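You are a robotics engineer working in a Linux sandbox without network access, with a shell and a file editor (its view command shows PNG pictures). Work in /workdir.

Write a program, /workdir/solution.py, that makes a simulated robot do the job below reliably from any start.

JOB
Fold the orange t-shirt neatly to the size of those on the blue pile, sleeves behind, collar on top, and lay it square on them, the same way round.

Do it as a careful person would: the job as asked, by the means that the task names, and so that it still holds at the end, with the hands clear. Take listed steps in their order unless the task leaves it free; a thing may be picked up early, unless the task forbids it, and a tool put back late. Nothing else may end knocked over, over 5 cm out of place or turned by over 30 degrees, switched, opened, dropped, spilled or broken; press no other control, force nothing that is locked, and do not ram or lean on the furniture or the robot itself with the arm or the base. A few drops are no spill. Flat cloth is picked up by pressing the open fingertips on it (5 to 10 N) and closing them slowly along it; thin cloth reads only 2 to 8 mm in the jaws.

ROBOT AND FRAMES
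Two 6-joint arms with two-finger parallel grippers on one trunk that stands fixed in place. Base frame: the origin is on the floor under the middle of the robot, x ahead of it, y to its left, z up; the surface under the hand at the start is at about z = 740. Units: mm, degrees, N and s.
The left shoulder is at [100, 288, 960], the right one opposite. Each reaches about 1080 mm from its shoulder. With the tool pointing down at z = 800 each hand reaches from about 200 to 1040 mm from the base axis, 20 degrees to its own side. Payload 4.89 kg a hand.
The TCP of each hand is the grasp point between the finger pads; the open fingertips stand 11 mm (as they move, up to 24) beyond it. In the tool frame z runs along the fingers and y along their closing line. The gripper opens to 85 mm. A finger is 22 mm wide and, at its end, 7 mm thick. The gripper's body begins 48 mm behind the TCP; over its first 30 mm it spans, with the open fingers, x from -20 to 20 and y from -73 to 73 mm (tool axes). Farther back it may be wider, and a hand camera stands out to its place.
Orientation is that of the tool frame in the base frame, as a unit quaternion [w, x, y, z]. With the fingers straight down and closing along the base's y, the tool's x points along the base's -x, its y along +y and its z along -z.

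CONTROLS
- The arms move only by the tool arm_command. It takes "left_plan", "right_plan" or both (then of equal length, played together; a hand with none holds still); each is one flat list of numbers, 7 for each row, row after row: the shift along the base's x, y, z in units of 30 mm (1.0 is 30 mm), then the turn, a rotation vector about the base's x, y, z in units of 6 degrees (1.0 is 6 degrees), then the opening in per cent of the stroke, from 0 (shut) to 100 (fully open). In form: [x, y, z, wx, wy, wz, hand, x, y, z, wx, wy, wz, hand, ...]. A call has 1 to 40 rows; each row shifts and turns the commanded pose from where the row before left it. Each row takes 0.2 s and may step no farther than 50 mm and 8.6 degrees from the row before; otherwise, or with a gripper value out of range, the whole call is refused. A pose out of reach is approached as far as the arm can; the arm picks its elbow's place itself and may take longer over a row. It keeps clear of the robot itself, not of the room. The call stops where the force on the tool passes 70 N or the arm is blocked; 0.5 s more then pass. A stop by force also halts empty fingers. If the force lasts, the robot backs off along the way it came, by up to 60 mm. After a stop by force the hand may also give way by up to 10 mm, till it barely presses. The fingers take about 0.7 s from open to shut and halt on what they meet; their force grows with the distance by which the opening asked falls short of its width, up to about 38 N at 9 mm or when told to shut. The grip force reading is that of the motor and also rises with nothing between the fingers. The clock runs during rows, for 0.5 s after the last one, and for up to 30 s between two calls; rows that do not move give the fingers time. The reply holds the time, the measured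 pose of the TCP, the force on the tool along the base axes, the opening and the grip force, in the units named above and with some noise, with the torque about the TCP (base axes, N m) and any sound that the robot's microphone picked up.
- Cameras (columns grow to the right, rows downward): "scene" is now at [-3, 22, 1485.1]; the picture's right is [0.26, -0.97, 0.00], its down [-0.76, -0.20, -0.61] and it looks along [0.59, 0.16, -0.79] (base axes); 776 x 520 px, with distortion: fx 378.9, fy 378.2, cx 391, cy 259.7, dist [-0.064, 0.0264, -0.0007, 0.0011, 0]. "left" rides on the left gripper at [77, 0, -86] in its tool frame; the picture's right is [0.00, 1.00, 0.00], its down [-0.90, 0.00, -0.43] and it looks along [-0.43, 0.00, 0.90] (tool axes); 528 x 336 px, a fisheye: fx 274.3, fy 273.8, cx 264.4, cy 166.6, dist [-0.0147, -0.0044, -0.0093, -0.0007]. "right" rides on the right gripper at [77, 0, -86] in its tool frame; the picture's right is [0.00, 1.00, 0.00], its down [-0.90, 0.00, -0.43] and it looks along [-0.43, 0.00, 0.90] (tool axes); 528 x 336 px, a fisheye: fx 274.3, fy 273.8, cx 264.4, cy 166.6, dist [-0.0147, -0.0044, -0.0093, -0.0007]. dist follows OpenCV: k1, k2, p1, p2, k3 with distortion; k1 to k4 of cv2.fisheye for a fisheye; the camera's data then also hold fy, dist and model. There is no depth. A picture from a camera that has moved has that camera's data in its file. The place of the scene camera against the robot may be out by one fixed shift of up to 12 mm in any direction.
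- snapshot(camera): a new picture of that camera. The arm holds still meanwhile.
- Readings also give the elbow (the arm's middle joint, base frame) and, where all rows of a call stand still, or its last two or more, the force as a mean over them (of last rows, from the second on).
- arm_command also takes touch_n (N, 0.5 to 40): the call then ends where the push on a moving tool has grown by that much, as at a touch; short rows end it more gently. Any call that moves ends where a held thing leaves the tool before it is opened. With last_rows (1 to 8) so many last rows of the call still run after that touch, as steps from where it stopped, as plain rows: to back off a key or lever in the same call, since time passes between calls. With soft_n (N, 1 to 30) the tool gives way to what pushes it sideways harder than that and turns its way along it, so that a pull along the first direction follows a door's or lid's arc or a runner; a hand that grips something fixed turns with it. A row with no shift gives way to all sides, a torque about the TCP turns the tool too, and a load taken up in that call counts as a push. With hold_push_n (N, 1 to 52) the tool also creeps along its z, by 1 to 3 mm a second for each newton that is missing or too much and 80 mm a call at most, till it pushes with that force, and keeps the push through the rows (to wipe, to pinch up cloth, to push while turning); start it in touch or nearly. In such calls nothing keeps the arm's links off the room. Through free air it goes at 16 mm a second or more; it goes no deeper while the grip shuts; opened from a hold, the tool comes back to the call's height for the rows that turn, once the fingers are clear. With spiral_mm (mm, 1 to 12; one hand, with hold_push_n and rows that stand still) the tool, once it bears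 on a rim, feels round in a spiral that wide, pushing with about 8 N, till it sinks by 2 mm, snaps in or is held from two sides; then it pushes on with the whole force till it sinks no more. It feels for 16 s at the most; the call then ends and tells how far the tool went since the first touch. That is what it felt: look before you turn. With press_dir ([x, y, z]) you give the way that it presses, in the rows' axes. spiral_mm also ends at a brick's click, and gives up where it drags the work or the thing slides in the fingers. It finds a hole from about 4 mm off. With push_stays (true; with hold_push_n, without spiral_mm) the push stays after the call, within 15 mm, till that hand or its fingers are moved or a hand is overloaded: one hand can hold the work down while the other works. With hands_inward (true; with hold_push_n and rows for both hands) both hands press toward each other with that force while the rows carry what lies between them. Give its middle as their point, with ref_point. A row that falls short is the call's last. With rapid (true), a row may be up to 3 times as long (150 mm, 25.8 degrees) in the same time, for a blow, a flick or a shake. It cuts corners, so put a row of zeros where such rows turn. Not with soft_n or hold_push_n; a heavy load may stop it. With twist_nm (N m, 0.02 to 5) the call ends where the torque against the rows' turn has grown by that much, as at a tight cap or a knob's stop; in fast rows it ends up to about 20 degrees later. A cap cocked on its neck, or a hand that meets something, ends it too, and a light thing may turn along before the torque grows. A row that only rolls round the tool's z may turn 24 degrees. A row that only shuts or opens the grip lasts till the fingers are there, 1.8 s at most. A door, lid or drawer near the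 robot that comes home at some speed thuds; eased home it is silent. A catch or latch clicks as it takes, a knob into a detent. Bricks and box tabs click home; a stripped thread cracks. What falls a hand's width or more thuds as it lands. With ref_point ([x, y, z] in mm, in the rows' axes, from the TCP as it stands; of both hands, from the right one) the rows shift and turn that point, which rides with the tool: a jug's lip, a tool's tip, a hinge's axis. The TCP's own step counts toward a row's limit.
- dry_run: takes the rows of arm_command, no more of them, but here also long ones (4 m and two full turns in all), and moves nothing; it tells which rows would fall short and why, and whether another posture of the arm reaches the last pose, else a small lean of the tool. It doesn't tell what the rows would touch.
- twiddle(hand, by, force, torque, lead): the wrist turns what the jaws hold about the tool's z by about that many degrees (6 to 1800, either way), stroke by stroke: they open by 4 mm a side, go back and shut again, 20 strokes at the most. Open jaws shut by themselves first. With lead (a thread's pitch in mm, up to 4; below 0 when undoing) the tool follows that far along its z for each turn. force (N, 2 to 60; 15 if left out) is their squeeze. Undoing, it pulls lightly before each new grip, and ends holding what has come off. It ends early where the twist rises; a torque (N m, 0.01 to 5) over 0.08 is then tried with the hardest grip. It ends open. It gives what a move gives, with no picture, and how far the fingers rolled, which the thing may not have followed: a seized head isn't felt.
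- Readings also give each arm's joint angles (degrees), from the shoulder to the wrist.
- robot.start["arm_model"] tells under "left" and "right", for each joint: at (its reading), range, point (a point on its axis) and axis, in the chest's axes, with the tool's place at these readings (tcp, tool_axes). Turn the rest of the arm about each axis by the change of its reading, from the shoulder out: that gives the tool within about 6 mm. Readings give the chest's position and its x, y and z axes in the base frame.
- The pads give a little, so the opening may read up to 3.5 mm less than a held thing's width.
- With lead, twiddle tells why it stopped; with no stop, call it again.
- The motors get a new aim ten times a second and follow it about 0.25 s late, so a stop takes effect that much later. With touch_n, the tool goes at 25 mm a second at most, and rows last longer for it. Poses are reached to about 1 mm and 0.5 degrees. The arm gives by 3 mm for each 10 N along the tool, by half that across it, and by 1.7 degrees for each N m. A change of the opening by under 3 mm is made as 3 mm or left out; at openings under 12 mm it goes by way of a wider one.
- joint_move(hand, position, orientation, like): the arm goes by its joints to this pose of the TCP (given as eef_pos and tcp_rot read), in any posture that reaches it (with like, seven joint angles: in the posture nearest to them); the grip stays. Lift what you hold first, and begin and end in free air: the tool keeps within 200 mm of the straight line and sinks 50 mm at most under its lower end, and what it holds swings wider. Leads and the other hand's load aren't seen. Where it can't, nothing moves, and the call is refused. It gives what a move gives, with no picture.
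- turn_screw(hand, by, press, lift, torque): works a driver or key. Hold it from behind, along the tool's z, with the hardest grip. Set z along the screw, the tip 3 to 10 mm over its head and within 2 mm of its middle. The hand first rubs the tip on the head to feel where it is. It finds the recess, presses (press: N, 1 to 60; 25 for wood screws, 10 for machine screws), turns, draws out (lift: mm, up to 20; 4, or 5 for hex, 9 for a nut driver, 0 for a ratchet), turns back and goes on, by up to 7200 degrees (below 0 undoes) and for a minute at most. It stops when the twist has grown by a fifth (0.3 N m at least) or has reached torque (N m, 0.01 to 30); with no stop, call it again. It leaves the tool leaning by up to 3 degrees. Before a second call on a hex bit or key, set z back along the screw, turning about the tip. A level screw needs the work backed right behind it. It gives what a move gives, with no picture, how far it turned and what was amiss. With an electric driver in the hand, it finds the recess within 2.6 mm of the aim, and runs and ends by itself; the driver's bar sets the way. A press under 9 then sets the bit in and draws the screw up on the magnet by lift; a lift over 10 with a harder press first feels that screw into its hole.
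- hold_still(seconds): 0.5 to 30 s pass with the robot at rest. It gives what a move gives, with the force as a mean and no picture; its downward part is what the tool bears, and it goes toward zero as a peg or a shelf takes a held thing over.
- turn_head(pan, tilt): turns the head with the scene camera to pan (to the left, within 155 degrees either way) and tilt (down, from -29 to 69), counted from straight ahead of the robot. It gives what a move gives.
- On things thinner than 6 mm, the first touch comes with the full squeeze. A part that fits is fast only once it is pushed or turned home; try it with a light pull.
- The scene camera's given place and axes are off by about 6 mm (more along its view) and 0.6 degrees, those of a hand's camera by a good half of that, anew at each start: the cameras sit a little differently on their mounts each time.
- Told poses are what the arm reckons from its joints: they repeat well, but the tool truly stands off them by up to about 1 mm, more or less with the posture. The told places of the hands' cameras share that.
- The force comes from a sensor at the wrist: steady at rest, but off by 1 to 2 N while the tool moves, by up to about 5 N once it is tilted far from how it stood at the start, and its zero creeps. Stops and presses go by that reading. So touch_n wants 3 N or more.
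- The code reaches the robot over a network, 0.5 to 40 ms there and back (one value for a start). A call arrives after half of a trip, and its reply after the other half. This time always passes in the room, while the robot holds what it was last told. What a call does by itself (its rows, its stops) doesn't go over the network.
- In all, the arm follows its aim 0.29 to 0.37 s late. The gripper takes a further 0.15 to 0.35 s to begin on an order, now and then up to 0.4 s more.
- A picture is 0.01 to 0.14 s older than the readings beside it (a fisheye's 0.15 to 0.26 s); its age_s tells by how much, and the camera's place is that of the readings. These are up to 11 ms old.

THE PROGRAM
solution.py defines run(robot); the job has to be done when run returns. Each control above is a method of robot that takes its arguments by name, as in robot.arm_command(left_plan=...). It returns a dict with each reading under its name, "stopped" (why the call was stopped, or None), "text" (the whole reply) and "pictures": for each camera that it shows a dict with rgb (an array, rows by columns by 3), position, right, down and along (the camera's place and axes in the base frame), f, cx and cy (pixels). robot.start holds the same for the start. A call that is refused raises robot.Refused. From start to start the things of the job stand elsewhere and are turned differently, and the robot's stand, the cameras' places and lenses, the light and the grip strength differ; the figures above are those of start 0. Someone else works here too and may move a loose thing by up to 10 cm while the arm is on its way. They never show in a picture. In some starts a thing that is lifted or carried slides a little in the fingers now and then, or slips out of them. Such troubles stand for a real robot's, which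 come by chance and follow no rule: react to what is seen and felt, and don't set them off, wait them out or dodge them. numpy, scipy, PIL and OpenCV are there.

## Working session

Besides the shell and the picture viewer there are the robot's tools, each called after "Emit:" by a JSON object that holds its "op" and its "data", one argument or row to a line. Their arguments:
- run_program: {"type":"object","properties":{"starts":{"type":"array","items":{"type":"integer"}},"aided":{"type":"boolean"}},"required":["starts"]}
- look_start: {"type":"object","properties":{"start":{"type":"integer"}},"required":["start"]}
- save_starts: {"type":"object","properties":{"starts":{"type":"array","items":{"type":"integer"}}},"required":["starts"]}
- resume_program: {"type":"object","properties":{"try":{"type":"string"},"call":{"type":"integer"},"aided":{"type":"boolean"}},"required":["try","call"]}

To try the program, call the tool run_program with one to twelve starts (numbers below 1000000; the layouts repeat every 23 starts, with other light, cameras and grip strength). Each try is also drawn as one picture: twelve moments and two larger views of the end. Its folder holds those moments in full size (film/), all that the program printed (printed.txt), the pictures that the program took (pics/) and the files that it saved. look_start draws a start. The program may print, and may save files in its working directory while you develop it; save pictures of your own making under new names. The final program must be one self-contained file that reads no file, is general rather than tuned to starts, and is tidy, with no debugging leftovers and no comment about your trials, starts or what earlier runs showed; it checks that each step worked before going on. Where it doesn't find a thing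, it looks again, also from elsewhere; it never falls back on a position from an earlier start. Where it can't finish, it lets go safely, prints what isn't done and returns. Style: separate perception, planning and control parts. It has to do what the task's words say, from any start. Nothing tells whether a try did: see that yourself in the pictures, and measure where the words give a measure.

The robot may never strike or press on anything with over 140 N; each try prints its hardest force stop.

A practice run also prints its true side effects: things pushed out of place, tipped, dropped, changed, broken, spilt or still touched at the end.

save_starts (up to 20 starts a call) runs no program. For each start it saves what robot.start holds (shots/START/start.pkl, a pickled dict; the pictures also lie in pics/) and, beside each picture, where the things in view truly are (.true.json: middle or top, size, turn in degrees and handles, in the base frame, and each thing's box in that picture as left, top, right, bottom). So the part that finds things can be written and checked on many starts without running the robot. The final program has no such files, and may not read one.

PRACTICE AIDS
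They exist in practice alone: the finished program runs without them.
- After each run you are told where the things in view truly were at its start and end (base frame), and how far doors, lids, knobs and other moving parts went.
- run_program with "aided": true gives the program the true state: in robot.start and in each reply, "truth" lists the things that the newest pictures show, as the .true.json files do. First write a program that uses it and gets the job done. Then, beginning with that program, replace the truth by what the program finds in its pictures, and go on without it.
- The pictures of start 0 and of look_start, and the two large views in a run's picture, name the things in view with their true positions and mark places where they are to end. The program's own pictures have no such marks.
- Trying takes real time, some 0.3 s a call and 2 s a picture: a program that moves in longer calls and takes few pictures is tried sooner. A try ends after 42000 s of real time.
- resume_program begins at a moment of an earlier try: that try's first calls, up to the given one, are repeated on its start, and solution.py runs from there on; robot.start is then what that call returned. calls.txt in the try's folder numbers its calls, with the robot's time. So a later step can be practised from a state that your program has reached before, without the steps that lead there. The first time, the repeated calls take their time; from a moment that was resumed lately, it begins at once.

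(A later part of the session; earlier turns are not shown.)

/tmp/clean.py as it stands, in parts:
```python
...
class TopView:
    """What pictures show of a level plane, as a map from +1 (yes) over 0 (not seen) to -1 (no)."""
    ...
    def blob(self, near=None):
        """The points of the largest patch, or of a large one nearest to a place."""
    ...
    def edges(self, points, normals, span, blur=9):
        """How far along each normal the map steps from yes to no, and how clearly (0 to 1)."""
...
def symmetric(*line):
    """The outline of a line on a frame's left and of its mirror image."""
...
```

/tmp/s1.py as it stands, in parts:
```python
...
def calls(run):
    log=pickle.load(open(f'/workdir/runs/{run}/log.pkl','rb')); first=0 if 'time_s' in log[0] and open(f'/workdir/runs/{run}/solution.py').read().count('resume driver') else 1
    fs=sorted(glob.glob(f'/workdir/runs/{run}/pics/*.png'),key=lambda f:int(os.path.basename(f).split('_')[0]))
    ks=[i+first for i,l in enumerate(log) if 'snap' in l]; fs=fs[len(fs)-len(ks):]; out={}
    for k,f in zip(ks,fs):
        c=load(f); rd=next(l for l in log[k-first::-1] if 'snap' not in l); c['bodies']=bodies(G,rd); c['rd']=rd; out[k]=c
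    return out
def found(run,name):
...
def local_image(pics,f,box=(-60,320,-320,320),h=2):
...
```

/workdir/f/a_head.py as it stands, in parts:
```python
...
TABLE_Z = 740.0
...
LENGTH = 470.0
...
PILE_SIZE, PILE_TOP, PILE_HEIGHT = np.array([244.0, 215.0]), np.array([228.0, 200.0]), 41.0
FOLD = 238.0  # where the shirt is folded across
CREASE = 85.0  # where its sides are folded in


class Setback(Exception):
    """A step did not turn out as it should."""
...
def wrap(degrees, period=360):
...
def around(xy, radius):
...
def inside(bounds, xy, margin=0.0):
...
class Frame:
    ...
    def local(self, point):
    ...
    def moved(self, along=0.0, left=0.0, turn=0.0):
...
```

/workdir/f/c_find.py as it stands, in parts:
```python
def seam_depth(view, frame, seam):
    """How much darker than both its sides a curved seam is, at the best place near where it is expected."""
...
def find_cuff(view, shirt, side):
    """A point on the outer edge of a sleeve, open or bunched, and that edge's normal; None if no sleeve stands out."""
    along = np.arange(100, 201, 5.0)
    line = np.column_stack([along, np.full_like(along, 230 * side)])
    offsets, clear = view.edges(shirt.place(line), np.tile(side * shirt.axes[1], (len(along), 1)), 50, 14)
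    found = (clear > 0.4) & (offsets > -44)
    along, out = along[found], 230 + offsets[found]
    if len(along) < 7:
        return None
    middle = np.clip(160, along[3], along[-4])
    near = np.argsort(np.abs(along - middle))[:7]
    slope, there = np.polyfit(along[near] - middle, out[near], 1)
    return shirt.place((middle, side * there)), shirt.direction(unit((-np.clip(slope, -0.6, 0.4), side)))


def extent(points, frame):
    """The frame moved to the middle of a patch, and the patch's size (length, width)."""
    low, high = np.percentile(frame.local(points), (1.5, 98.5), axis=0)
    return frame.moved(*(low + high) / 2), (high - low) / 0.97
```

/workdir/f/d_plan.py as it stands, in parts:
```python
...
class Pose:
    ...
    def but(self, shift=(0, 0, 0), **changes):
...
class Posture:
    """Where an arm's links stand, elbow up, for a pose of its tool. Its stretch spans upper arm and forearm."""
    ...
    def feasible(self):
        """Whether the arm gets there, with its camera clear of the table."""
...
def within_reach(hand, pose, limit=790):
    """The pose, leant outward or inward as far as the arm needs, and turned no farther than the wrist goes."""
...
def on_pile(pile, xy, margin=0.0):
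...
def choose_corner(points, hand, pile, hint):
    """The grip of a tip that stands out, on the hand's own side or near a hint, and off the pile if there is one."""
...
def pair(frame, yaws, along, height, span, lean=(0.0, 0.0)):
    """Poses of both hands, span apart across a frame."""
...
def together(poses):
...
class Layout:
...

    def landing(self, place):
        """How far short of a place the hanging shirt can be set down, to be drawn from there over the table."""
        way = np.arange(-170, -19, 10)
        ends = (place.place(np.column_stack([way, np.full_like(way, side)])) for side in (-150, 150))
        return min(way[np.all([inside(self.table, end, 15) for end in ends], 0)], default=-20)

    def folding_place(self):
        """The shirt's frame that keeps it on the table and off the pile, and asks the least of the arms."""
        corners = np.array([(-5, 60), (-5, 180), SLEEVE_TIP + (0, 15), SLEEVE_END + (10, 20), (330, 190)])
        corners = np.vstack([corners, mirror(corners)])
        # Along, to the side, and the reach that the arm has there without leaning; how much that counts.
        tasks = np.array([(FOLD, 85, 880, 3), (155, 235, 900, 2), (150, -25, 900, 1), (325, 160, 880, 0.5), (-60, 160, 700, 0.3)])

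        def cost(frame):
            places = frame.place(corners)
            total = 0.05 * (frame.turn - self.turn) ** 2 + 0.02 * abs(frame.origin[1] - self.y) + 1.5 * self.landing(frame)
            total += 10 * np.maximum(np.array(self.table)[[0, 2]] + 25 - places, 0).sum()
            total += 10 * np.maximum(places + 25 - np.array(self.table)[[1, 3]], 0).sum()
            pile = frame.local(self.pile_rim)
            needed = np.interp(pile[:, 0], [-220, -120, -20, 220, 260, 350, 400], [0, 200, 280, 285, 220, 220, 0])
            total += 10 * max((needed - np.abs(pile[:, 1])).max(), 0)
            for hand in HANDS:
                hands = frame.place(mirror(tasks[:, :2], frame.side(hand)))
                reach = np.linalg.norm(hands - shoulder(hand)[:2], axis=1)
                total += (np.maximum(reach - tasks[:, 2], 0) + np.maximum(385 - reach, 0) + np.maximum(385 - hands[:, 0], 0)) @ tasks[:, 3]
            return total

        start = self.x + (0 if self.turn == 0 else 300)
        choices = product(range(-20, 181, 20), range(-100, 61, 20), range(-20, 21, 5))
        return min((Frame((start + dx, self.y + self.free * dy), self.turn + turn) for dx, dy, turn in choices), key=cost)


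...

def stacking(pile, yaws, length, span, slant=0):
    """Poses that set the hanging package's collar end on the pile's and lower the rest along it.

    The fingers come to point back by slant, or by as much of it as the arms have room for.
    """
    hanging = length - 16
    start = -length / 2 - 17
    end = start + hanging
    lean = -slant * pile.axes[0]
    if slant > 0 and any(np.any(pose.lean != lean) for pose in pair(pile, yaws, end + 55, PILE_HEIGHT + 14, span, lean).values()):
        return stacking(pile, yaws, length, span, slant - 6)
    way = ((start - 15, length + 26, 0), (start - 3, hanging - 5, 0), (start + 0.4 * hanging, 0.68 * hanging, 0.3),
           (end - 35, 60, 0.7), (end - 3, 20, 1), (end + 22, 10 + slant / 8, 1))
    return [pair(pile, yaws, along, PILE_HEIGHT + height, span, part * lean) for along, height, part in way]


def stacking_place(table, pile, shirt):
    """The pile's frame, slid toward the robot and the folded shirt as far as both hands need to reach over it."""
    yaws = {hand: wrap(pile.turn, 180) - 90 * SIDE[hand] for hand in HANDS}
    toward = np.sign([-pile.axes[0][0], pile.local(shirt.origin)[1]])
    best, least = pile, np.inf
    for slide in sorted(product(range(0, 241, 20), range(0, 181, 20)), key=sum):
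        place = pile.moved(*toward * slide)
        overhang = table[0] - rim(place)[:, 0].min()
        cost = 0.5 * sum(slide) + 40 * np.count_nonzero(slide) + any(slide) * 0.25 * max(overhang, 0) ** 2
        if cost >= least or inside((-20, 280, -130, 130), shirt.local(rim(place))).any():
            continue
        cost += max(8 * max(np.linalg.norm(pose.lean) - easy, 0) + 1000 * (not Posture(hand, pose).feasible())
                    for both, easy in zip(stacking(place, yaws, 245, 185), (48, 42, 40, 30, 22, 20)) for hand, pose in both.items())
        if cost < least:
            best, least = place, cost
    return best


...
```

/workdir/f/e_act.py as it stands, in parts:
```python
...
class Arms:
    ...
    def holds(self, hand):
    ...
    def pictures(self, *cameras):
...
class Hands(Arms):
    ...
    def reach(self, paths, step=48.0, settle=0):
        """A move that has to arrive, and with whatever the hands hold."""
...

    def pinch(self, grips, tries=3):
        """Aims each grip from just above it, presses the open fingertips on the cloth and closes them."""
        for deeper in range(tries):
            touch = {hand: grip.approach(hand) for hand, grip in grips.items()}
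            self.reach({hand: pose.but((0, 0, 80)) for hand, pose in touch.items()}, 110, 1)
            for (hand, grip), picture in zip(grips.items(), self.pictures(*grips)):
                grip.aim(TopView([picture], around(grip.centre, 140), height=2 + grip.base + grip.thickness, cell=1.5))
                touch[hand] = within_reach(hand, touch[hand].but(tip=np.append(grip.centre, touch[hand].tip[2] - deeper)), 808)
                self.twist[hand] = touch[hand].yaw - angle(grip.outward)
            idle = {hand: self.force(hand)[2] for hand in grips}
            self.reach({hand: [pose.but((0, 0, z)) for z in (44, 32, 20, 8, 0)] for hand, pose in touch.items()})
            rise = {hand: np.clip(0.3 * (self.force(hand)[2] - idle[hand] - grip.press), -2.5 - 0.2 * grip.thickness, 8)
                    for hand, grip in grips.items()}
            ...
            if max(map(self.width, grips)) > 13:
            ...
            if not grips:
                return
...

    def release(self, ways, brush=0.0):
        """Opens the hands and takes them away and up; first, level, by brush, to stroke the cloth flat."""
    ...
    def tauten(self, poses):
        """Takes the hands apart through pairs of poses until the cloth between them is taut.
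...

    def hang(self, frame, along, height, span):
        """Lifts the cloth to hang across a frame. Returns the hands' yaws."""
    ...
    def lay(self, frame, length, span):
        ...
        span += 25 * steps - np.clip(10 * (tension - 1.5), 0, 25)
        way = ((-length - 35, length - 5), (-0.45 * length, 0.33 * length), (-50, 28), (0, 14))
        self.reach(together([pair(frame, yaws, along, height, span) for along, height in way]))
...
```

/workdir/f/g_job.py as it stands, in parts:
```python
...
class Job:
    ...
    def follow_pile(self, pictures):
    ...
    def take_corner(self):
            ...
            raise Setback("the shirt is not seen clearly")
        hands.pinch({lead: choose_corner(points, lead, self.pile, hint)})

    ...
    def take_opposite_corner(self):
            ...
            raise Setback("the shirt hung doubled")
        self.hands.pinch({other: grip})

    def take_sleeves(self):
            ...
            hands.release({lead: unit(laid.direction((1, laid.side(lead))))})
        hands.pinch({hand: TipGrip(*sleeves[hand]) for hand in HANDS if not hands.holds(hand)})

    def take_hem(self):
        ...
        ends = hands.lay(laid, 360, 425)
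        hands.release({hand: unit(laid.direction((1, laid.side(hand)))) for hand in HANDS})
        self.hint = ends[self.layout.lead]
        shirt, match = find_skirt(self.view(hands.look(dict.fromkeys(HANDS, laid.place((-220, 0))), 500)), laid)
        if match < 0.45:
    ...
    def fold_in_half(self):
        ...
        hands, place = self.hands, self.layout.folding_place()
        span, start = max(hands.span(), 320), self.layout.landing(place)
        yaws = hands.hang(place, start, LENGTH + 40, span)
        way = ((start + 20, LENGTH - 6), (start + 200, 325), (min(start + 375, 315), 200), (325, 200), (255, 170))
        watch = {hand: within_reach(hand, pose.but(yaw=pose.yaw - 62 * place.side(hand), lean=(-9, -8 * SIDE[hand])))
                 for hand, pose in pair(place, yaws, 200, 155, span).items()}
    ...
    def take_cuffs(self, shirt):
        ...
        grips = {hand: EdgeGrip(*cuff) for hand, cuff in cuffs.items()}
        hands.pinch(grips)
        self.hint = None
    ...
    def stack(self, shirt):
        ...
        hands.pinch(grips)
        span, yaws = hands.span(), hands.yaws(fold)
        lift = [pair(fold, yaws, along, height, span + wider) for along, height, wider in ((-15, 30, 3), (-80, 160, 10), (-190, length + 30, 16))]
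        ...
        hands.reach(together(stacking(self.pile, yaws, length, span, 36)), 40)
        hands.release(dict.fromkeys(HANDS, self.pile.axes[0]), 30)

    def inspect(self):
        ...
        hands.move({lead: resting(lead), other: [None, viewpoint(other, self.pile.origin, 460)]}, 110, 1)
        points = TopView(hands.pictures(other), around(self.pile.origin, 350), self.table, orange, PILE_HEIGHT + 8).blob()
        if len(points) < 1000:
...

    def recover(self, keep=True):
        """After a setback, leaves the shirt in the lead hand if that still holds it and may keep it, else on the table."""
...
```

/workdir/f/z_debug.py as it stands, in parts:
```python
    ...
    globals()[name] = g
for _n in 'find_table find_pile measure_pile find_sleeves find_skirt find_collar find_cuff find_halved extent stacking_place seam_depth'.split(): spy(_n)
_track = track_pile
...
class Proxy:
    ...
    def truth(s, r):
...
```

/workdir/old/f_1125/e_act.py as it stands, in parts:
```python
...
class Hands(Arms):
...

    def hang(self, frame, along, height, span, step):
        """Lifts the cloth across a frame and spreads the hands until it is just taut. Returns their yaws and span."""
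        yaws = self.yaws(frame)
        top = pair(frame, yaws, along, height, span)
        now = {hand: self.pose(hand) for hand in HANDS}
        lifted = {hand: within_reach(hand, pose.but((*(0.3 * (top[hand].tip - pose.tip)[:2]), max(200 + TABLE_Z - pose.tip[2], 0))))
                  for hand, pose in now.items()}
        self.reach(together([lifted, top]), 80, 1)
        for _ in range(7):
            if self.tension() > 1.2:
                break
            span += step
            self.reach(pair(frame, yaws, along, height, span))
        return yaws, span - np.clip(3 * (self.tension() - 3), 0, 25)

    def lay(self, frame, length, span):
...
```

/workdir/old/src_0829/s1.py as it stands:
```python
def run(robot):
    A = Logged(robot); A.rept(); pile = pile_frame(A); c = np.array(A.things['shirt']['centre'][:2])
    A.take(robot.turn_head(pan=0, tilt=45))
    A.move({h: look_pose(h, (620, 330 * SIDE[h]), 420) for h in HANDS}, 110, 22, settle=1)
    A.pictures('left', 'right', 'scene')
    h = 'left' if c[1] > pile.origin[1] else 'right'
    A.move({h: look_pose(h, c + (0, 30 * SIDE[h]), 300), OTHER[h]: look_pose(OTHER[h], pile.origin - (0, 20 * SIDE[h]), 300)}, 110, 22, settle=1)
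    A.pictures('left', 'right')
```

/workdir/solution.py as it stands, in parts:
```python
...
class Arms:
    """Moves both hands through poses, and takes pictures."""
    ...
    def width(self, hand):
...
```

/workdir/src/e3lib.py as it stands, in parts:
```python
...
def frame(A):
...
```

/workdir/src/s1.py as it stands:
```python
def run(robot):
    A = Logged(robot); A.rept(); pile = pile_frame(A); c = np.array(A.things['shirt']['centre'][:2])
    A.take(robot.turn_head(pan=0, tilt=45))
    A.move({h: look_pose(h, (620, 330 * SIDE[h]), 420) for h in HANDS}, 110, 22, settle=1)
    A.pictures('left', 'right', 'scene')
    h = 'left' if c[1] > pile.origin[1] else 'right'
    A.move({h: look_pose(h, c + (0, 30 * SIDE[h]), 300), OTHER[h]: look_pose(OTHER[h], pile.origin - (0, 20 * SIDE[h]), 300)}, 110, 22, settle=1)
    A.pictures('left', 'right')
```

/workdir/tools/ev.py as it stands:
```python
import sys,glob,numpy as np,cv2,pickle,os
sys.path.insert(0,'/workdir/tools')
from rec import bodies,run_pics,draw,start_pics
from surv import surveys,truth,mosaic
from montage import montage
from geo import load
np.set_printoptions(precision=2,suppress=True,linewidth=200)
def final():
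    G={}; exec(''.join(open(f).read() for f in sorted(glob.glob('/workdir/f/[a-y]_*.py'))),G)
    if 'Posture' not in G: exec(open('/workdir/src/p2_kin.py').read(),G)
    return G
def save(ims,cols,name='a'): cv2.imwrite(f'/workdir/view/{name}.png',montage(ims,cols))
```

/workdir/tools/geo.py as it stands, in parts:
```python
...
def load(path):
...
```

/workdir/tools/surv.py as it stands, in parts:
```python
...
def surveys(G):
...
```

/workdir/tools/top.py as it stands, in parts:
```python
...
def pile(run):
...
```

View /workdir/view/a.png

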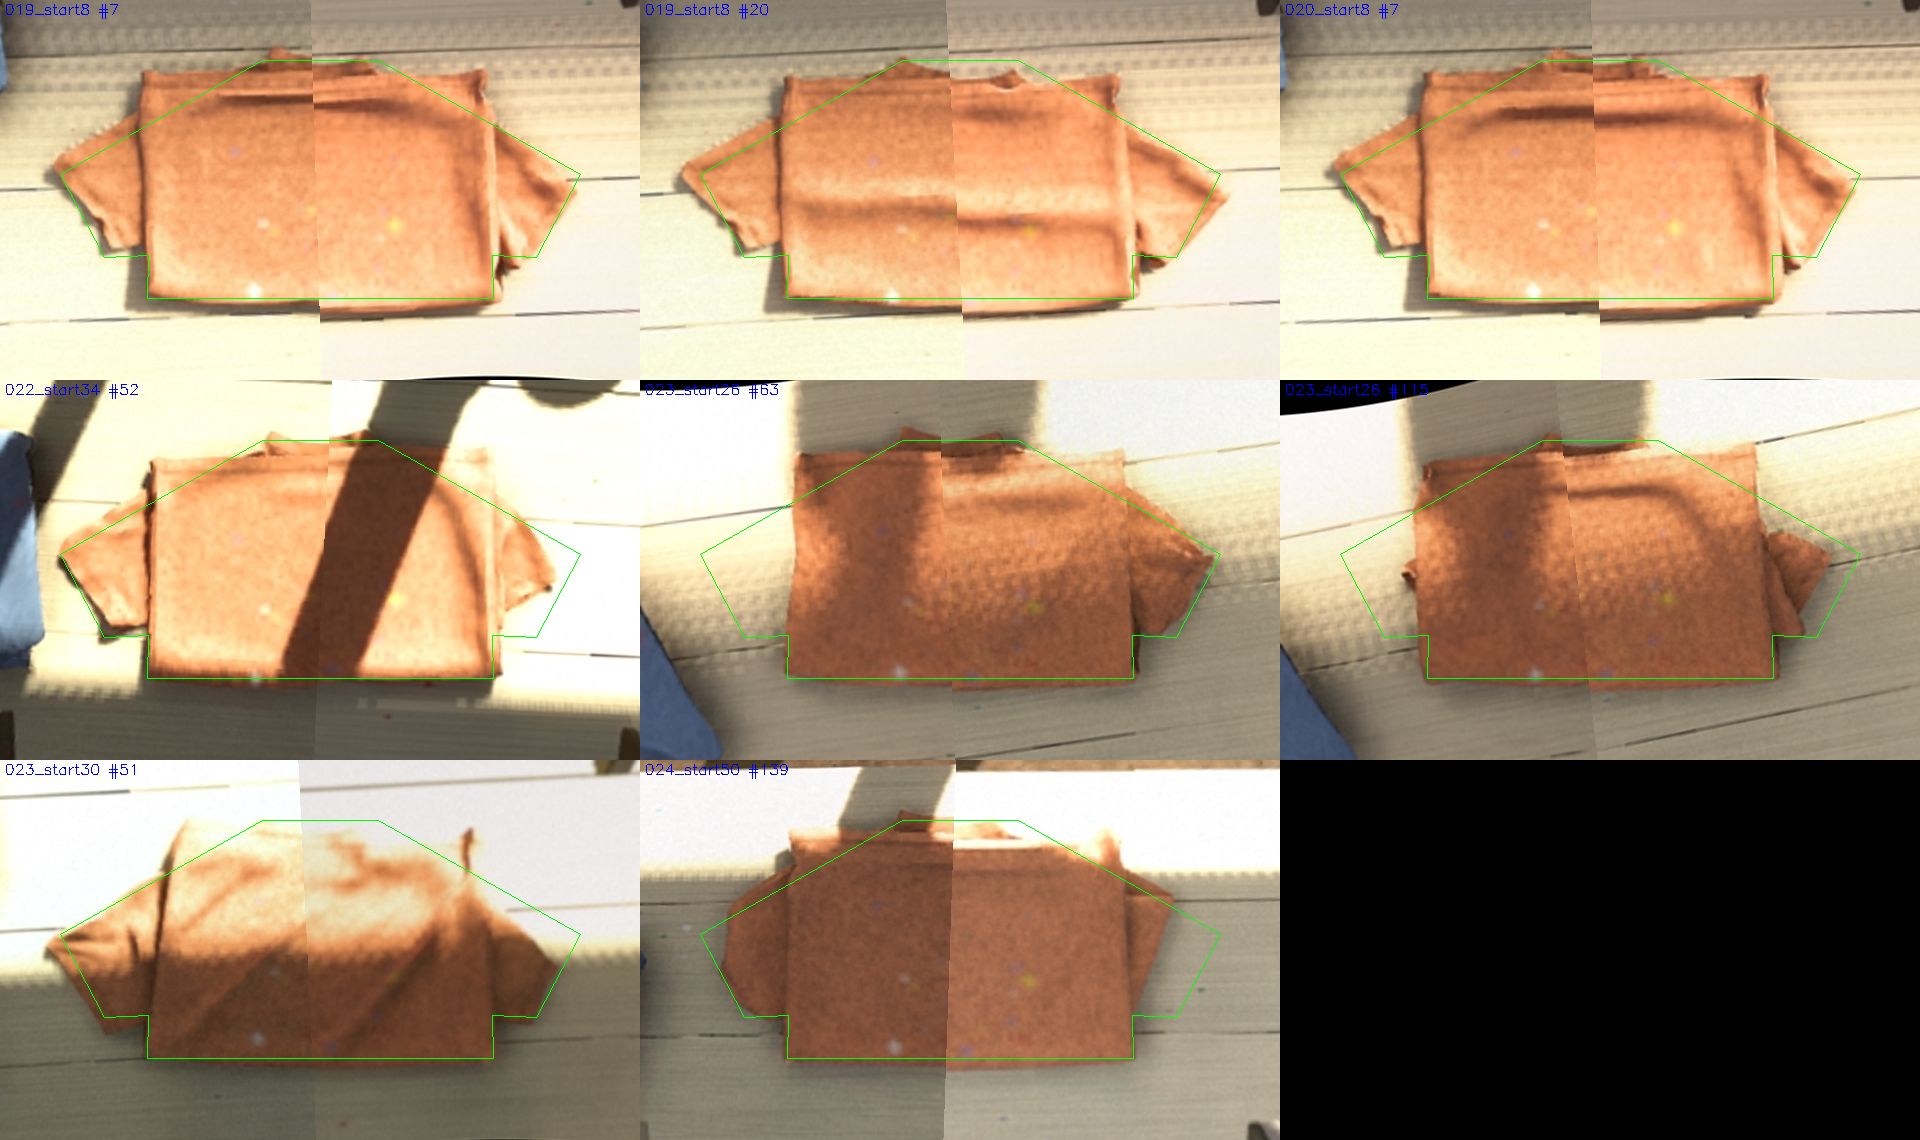

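```bash
cd /workdir && cp -r f old/f_1730 && python3 - <<'EOF'
import re
def sub(f,a,b,n=1):
    s=open(f).read(); assert s.count(a)>=1,(f,a); assert n==0 or s.count(a)==n,(f,a,s.count(a)); open(f,'w').write(s.replace(a,b))
# --- sleeves
sub('f/c_find.py','''open or bunched, and that edge's normal; None if no sleeve stands out."""''','''and that edge's normal; None if the sleeve does not lie spread out."""''')
sub('f/c_find.py','(offsets > -44)','(offsets > -22)')
sub('f/c_find.py','''    return frame.moved(*(low + high) / 2), (high - low) / 0.97
''','''    return frame.moved(*(low + high) / 2), (high - low) / 0.97


def measure_stack(picture, pile, table):
    """The size of the shirt on the pile, how far its edges are off the pile's and how far anything sticks out; or None.

    Where the pile overhangs the table, the ground looks like the shirt, so only the rest is compared.
    """
    view = TopView([picture], around(pile.origin, 350), table, orange, PILE_HEIGHT + 8)
    points = view.blob()
    if len(points) < 1000:
        return None
    middle, size = extent(points, pile)
    due, due_size = extent(view.xy[on_pile(pile, view.xy) & inside(table, view.xy, 8)], pile)
    off = np.abs(due.local(middle.origin)) + np.abs(size - due_size) / 2
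    return size + PILE_SIZE - due_size, off.max(), (np.abs(middle.local(points)) - size / 2).max()
''')
# --- landing
s=open('f/d_plan.py').read()
a=s.index('    def landing('); b=s.index('    def folding_place(')
s=s[:a]+s[b:]
s=s.replace(' + 0.02 * abs(frame.origin[1] - self.y) + 1.5 * self.landing(frame)',' + 0.02 * abs(frame.origin[1] - self.y)')
a=s.index('def stacking(pile'); b=s.index('def stacking_place')
s=s[:a]+'''def stacking(pile, yaws, length, holds, slant=0):
    """Each hand's poses that set the hanging package's collar end on the pile's and lower the rest along it.

    holds tell how far from the package's collar end and from its middle line each hand has it.
    The fingers come to point back by slant, or by as much of it as the arms have room for.
    """
    start, lean, paths = -length / 2 - 17, -slant * pile.axes[0], {}
    for hand, (hanging, aside) in holds.items():
        end = start + hanging
        way = ((start - 15, hanging + 42, 0), (start - 3, hanging - 5, 0), (start + 0.4 * hanging, 0.68 * hanging, 0.3),
               (end - 35, 60, 0.7), (end - 3, 20, 1), (end + 22, 10 + slant / 8, 1), (end + 55, 14, 1))
        *paths[hand], leaving = [pair(pile, yaws, along, PILE_HEIGHT + height, 2 * aside, part * lean)[hand] for along, height, part in way]
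        if slant > 0 and np.any(leaving.lean != lean):
            return stacking(pile, yaws, length, holds, slant - 6)
    return paths


'''+s[b:]
s=s.replace('''        cost += max(8 * max(np.linalg.norm(pose.lean) - easy, 0) + 1000 * (not Posture(hand, pose).feasible())
                    for both, easy in zip(stacking(place, yaws, 245, 185), (48, 42, 40, 30, 22, 20)) for hand, pose in both.items())''',
'''        paths = stacking(place, yaws, 245, dict.fromkeys(HANDS, (229, 92)))
        cost += max(8 * max(np.linalg.norm(pose.lean) - easy, 0) + 1000 * (not Posture(hand, pose).feasible())
                    for hand in HANDS for pose, easy in zip(paths[hand], (48, 42, 40, 30, 22, 20)))''')
open('f/d_plan.py','w').write(s)
sub('f/a_head.py','''CREASE = 85.0  # where its sides are folded in
''','''CREASE = 85.0  # where its sides are folded in
DRAG = 170.0  # how far it is drawn over the table as it lands, which opens its sleeves
''')
# --- control
sub('f/e_act.py','def pinch(self, grips, tries=3):','def pinch(self, grips, table, tries=3):')
sub('f/e_act.py','TopView([picture], around(grip.centre, 140), height=','TopView([picture], around(grip.centre, 140), table, height=')
s=open('f/e_act.py').read()
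a=s.index('    def hang('); b=s.index('        way = ((-length - 35')
s=s[:a]+'''    def hang(self, frame, along, height, span, step):
        """Lifts the cloth to hang across a frame and spreads it by steps until it is just taut. Returns the yaws and the span."""
        yaws = self.yaws(frame)
        top = pair(frame, yaws, along, height, span)
        now = {hand: self.pose(hand) for hand in HANDS}
        lifted = {hand: within_reach(hand, pose.but((*(0.3 * (top[hand].tip - pose.tip)[:2]), max(200 + TABLE_Z - pose.tip[2], 0))))
                  for hand, pose in now.items()}
        self.reach(together([lifted, top]), 80, 1)
        steps, tension = self.tauten([pair(frame, yaws, along, height, span + step * k) for k in range(1, 8)])
        return yaws, span + step * (steps - np.clip(0.4 * (tension - 1.5), 0, 1))

    def lay(self, frame, length, span):
        """Lets the cloth hang taut and draws it down onto the table. Returns where the hands end."""
        yaws, span = self.hang(frame, -length - 50, length + 50, span, 25)
'''+s[b:]
open('f/e_act.py','w').write(s)
# --- job
s=open('f/g_job.py').read()
s=s.replace('hands.pinch({lead: choose_corner(points, lead, self.pile, hint)})','hands.pinch({lead: choose_corner(points, lead, self.pile, hint)}, self.table)')
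s=s.replace('self.hands.pinch({other: grip})','self.hands.pinch({other: grip}, self.table)')
s=s.replace('if not hands.holds(hand)})','if not hands.holds(hand)}, self.table)')
s=s.replace('''                     for hand in HANDS})

    def fold_in_half''','''                     for hand in HANDS}, self.table)

    def fold_in_half''')
s=s.replace('hands.pinch(grips)','hands.pinch(grips, self.table)')
s=s.replace('''        span, start = max(hands.span(), 320), self.layout.landing(place)
        yaws = hands.hang(place, start, LENGTH + 40, span)
        way = ((start + 20, LENGTH - 6), (start + 200, 325), (min(start + 375, 315), 200), (325, 200), (255, 170))
''','''        yaws, span = hands.hang(place, -DRAG, LENGTH + 40, 305, 10)
        way = ((20 - DRAG, LENGTH - 6), (200 - DRAG, 325), (375 - DRAG, 200), (325, 200), (255, 170))
''')
a=s.index('        span, yaws = hands.span(), hands.yaws(fold)'); b=s.index('        hands.release(dict.fromkeys(HANDS, self.pile.axes[0]), 30)')
s=s[:a]+'''        holds = {hand: np.abs(fold.moved(10 - length).local(hands.pose(hand).tip)) + (0, 9) for hand in HANDS}
        yaws, lift = hands.yaws(fold), ((-15, 30, 7), (-80, 160, 4), (-190, length + 30, 1))
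        paths = stacking(self.pile, hands.yaws(self.pile), length, holds)
        hands.reach({hand: [pair(fold, yaws, along, height, 2 * (holds[hand][1] - slack))[hand] for along, height, slack in lift]
                     + paths[hand][:1] for hand in HANDS}, 70, 1)
        self.follow_pile(hands.pictures(*HANDS))
        hands.reach(stacking(self.pile, hands.yaws(self.pile), length, holds, 36), 40)
'''+s[b:]
a=s.index('        points = TopView(hands.pictures(other), around(self.pile.origin, 350)'); b=s.index('    def recover(')
s=s[:a]+'''        measures = measure_stack(*hands.pictures(other), self.pile, self.table)
        if measures is None:
            raise Setback("the shirt is not on the pile")
        size, off, stray = measures
        print("The shirt measures %.0f by %.0f mm and lies within %.0f mm of the pile's edges." % (*size, off))
        if max(*np.abs(size - PILE_SIZE), off) > 24 or stray > 17:
            raise Setback("the shirt does not lie square on the pile")

'''+s[b:]
open('f/g_job.py','w').write(s)
sub('f/z_debug.py',"find_halved extent stacking_place","find_halved extent measure_stack stacking_place")
EOF
cat > /tmp/fp.py <<'EOF'
import sys; sys.path.insert(0,'/workdir/tools')
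from ev import *
G=final(); globals().update({k:v for k,v in G.items() if k[0]!='_'})
out={}
for n,p in surveys(G).items():
    sh,pl=truth(p); t=G['find_table'](p[:3]); L=G['Layout'](t,G['Frame'](pl['centre'],pl['yaw']-90)); f=L.folding_place()
    y={h:wrap(f.turn,180) for h in HANDS}; lean=lambda a,h,s=330:[int(np.linalg.norm(q.lean)) for q in pair(f,y,a,h,s).values()]
    print(n,'near',round(t[0]),f.origin.round(),f.turn,'hang x',[int(q.tip[0]) for q in pair(f,y,-170,510,330).values()],'lean hang',lean(-170,510),'end',lean(325,200),'fold',lean(250,0,170)); out[n]=(*f.origin,f.turn)
pickle.dump(out,open('/tmp/places.pkl','wb'))
EOF
python3 /tmp/fp.py
cat > /tmp/s2.py <<'EOF'
from s1 import *
for run in '020_start8 022_start34 023_start30 024_start50'.split():
    C=calls(run); pile=list(found(run,'measure_pile'))[-1][1]; k,f=list(found(run,'extent'))[-1]
    T={'020_start8':(207,992,-752,652)}.get(run) or eval(re.search(r'find_table (.*)',open(f'/workdir/runs/{run}/debug.txt').read()).group(1))
    r=measure_stack(C[k+1],pile,T); v=TopView([C[k+1]],around(pile.origin,350),T,orange,PILE_HEIGHT+20)
    mid=extent(v.blob(),pile)[0]
    print(run,r,[round(seam_depth(v,fr.moved(-120),symmetric((24, 62), (45, 55), (63, 42), (75, 22), (80, 0))),3) for fr in (mid,mid.moved(turn=180))])
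EOF
cd /tmp && python3 s2.py
```

```text
0 near 292 [465. 319.] -10.0 hang x [326, 268] lean hang [0, 0] end [0, 3] fold [0, 0]
1 near 448 [498. 288.] -5.0 hang x [342, 313] lean hang [0, 0] end [0, 12] fold [0, 2]
2 near 498 [528. 102.] 0.0 hang x [357, 357] lean hang [0, 0] end [0, 3] fold [0, 0]
3 near 348 [425. 358.] -10.0 hang x [286, 228] lean hang [0, 0] end [0, 2] fold [0, 0]
4 near 598 [628.  11.] 0.0 hang x [457, 457] lean hang [0, 0] end [14, 15] fold [0, 0]
5 near 342 [485. 186.] -5.0 hang x [330, 301] lean hang [0, 0] end [0, 0] fold [0, 0]
6 near 448 [478.  71.] 0.0 hang x [307, 307] lean hang [0, 0] end [0, 0] fold [0, 0]
7 near 208 [705. -44.] 180.0 hang x [875, 875] lean hang [33, 26] end [0, 0] fold [0, 0]
8 near 208 [725. -82.] 180.0 hang x [895, 895] lean hang [39, 30] end [0, 0] fold [0, 0]
9 near 498 [528.  68.] 0.0 hang x [357, 357] lean hang [0, 0] end [0, 0] fold [0, 0]
10 near 202 [ 725. -295.] 180.0 hang x [895, 895] lean hang [63, 26] end [0, 0] fold [0, 0]
11 near 398 [448.  15.] 0.0 hang x [277, 277] lean hang [0, 0] end [0, 0] fold [0, 0]
12 near 248 [485. 253.] -5.0 hang x [330, 301] lean hang [0, 0] end [0, 6] fold [0, 0]
13 near 398 [468.  72.] 0.0 hang x [297, 297] lean hang [0, 0] end [0, 0] fold [0, 0]
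14 near 298 [485. 100.] 0.0 hang x [315, 315] lean hang [0, 0] end [0, 0] fold [0, 0]
15 near 198 [445.   0.] 0.0 hang x [275, 275] lean hang [0, 0] end [0, 0] fold [0, 0]
16 near 248 [525. 186.] -5.0 hang x [370, 341] lean hang [0, 0] end [0, 5] fold [0, 0]
17 near 352 [485. 173.] -5.0 hang x [330, 301] lean hang [0, 0] end [0, 0] fold [0, 0]
18 near 148 [705. -45.] 180.0 hang x [875, 875] lean hang [33, 27] end [0, 0] fold [0, 0]
19 near 652 [682. 115.] 0.0 hang x [512, 512] lean hang [0, 0] end [20, 36] fold [2, 21]
20 near 258 [705.   0.] 180.0 hang x [875, 875] lean hang [30, 30] end [0, 0] fold [0, 0]
22 near 548 [578. 133.] 0.0 hang x [407, 407] lean hang [0, 0] end [0, 15] fold [0, 3]
020_start8 (array([245.99, 213.85]), np.float64(14.60834519354785), np.float64(10.391457066336855)) [0.002, -0.037]
022_start34 (array([233.25, 222.44]), np.float64(9.553543213175734), np.float64(9.465408729093213)) [0.002, -0.065]
023_start30 (array([232.83, 213.5 ]), np.float64(9.053548715209438), np.float64(13.574556595399741)) [0.038, -0.042]
024_start50 (array([220.18, 202.9 ]), np.float64(28.26848481752555), np.float64(14.220037098067053)) [-0.012, -0.006]
```

```bash
cd /tmp && cat > /tmp/s3.py <<'EOF'
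from s1 import *
ims=[]
for run in sys.argv[1:]:
    C=calls(run); pile=list(found(run,'measure_pile'))[-1][1]
    k=[int(l.split()[0][1:]) for l in open(f'/workdir/runs/{run}/debug.txt') if l[0]=='#' and '/inspect ' in l][-1]
    im=local_image([C[k+1]],pile,(-170,170,-160,160),55); im=cv2.resize(im,None,fx=1.5,fy=1.5,interpolation=cv2.INTER_CUBIC)
    for m,col in ((0,(255,0,0)),(15,(0,200,0))):
        cv2.rectangle(im,(int(1.5*(160-107.5-m)),int(1.5*(170-122-m))),(int(1.5*(160+107.5+m)),int(1.5*(170+122+m))),col,1)
    cv2.putText(im,run,(4,14),0,.5,(255,0,0)); ims.append(im)
save(ims,4)
EOF
python3 s3.py 020_start8 022_start34 023_start30 024_start50
```

```text
Traceback (most recent call last):
  File "/tmp/s3.py", line 5, in <module>
    k=[int(l.split()[0][1:]) for l in open(f'/workdir/runs/{run}/debug.txt') if l[0]=='#' and '/inspect ' in l][-1]
      ~~~~~~~~~~~~~~~~~~~~~~~~~~~~~~~~~~~~~~~~~~~~~~~~~~~~~~~~~~~~~~~~~~~~~~~~~~~~~~~~~~~~~~~~~~~~~~~~~~~~~~~~~^^^^
IndexError: list index out of range
```

View /workdir/view/a.png

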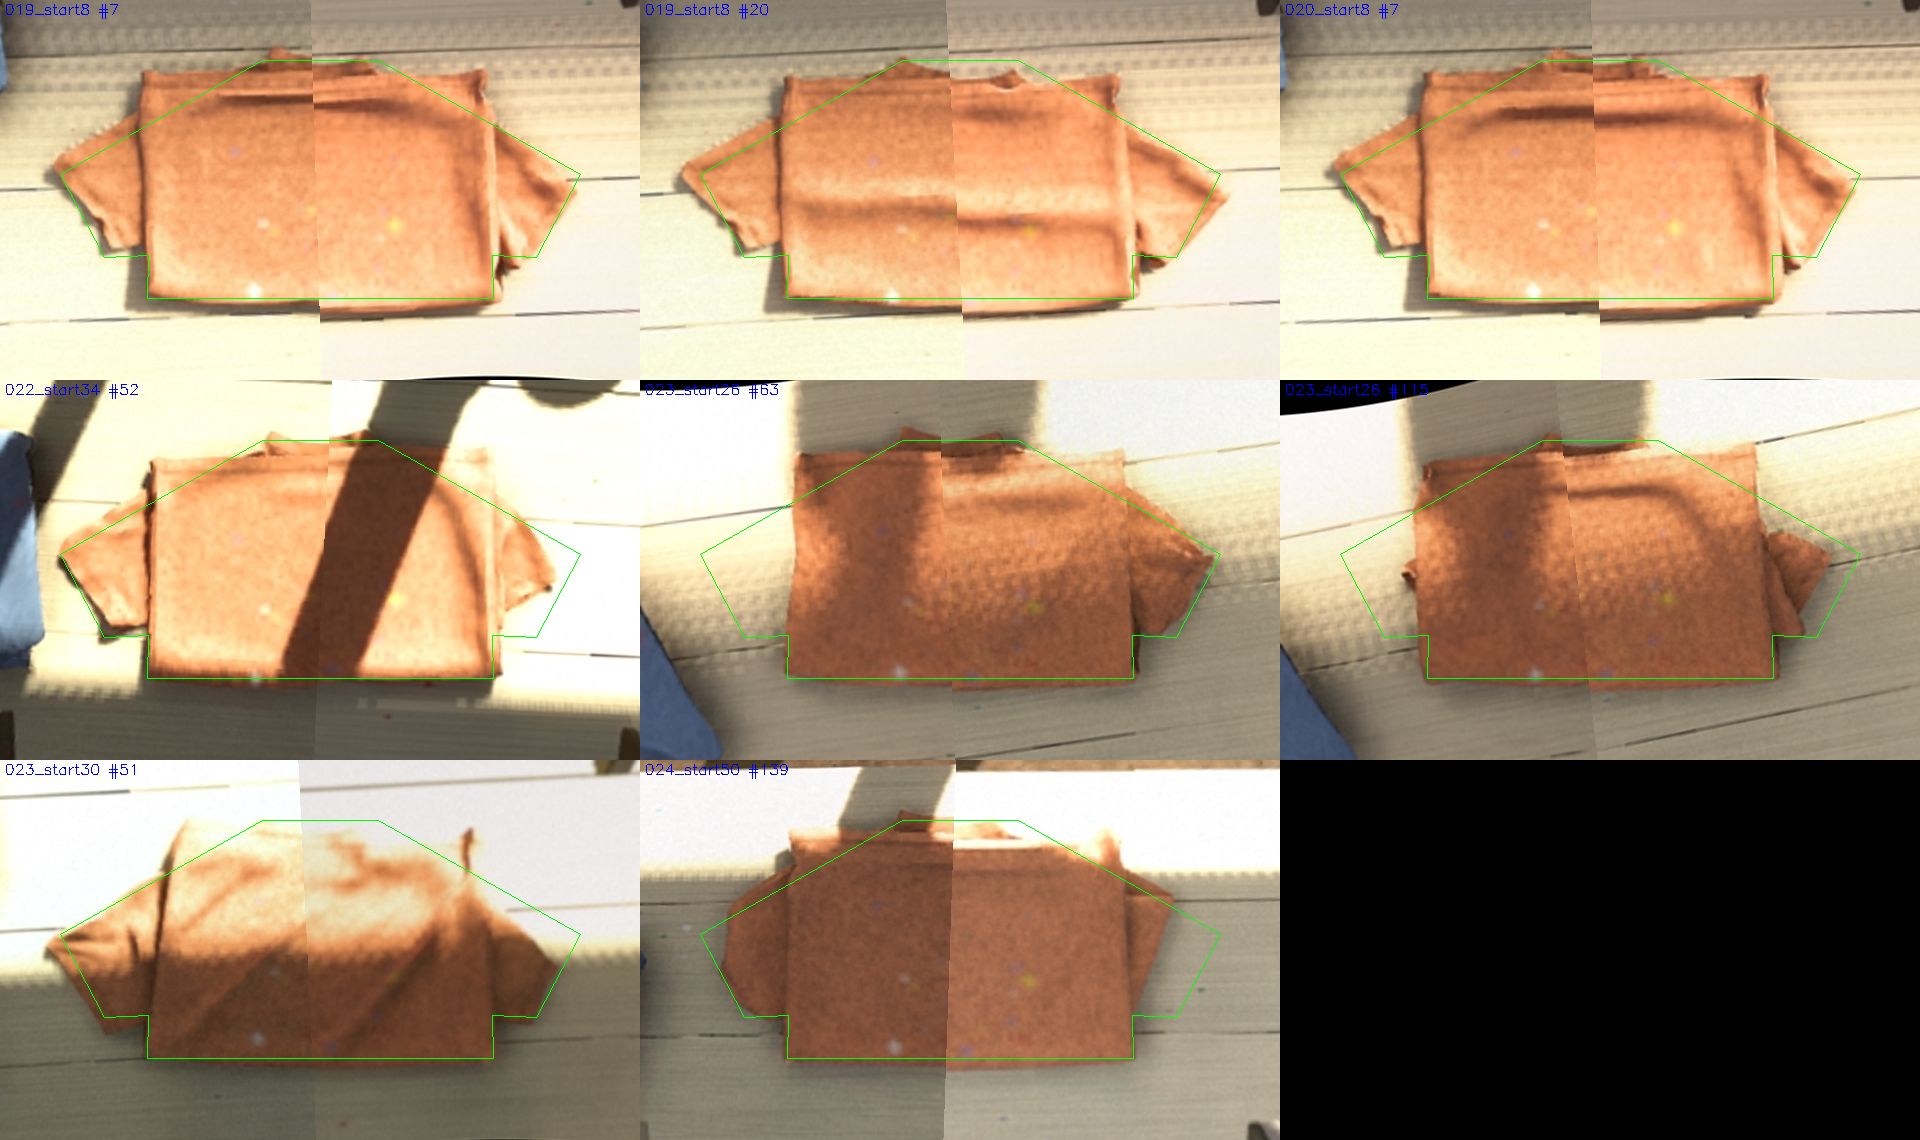

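```bash
cd /tmp && sed -i "s/and '\/inspect ' in l/and re.search(r'[ \/]inspect ',l)/" s3.py && python3 s3.py 020_start8 022_start34 023_start30 024_start50
```

```text
(no output)
```

View /workdir/view/a.png

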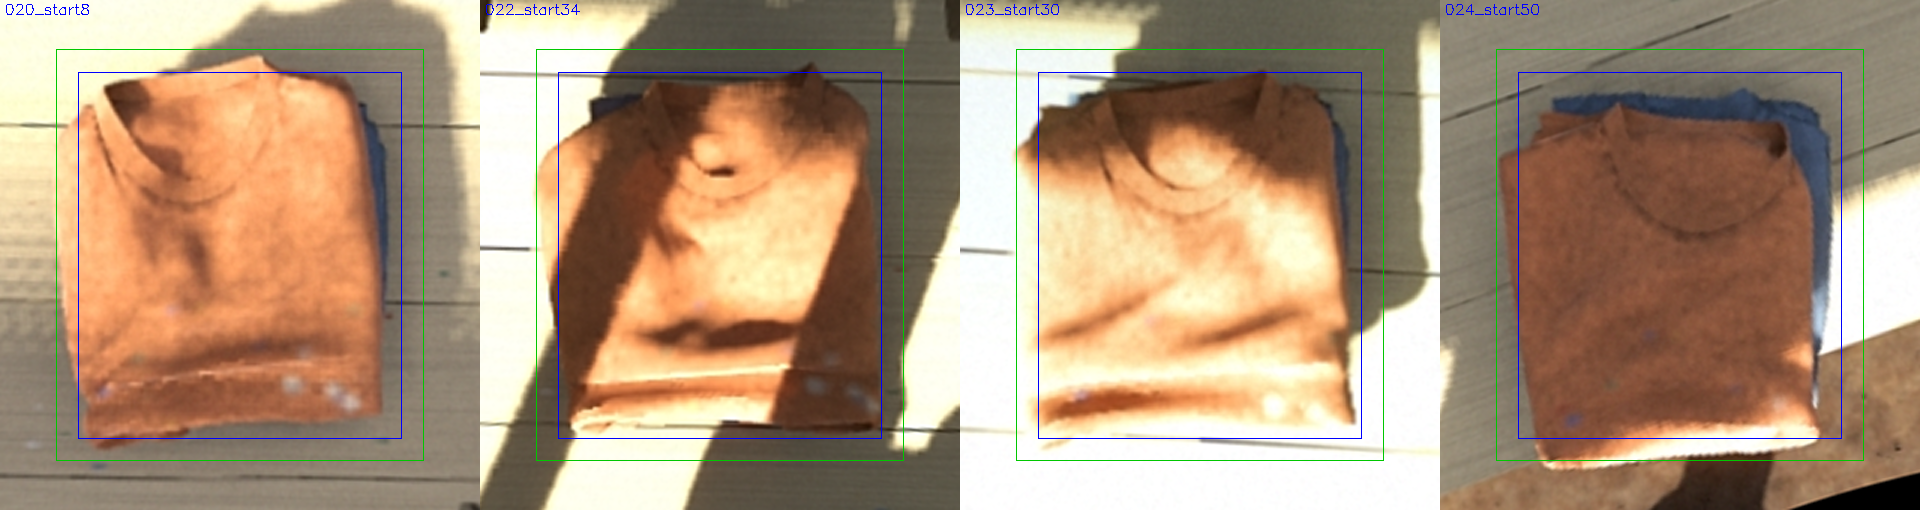

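```bash
cd /tmp && cat > /tmp/s4.py <<'EOF'
from s1 import *
ims=[]; ims2=[]
for run in sys.argv[1:]:
    C=calls(run); L=open(f'/workdir/runs/{run}/debug.txt').read().split('\n')
    ex=list(found(run,'extent')); k,f=[e for e in ex if (e[0]+1 in C and e[0]+2 in C)][-1]
    ks=[int(l.split()[0][1:]) for l in L if l[:1]=='#' and re.search(r'stack/pinch ',l)]
    log=pickle.load(open(f'/workdir/runs/{run}/log.pkl','rb')); first=0 if 'time_s' in log[0] and open(f'/workdir/runs/{run}/solution.py').read().count('resume driver') else 1
    A=Arms.__new__(Arms); A.reading=log[ks[-1]-first]
    im=local_image([C[k+1]],f,(-170,170,-160,160),15); im=cv2.resize(im,None,fx=1.5,fy=1.5,interpolation=cv2.INTER_CUBIC)
    cv2.rectangle(im,(int(1.5*(160-107.5)),int(1.5*(170-122))),(int(1.5*(160+107.5)),int(1.5*(170+122))),(255,0,0),1)
    for h in HANDS:
        l=f.local(A.pose(h).tip); print(run,h,l.round(),A.width(h)); cv2.circle(im,(int(1.5*(160+l[1])),int(1.5*(170+l[0]))),5,(0,255,0),1)
    cv2.putText(im,run,(4,14),0,.5,(255,0,0)); ims.append(im[:,::-1].copy())
    for j in sorted(C)[-1:]: ims2.append(cv2.resize(C[j]['rgb'][40:300,80:448,::-1],(480,340),interpolation=cv2.INTER_CUBIC))
cv2.imwrite('/workdir/view/a.png',np.vstack([np.hstack(ims),np.hstack(ims2)]))
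EOF
python3 s4.py 020_start8 022_start34 023_start30 024_start50
```

```text
020_start8 left [116. -72.] 1.2
020_start8 right [116.  76.] 3.2
022_start34 left [116.  92.] 4.4
022_start34 right [115. -80.] 3.9
023_start30 left [112. -88.] 2.6
023_start30 right [113.  75.] 4.5
024_start50 left [107.  53.] 4.0
024_start50 right [ 89. -68.] 4.0
```

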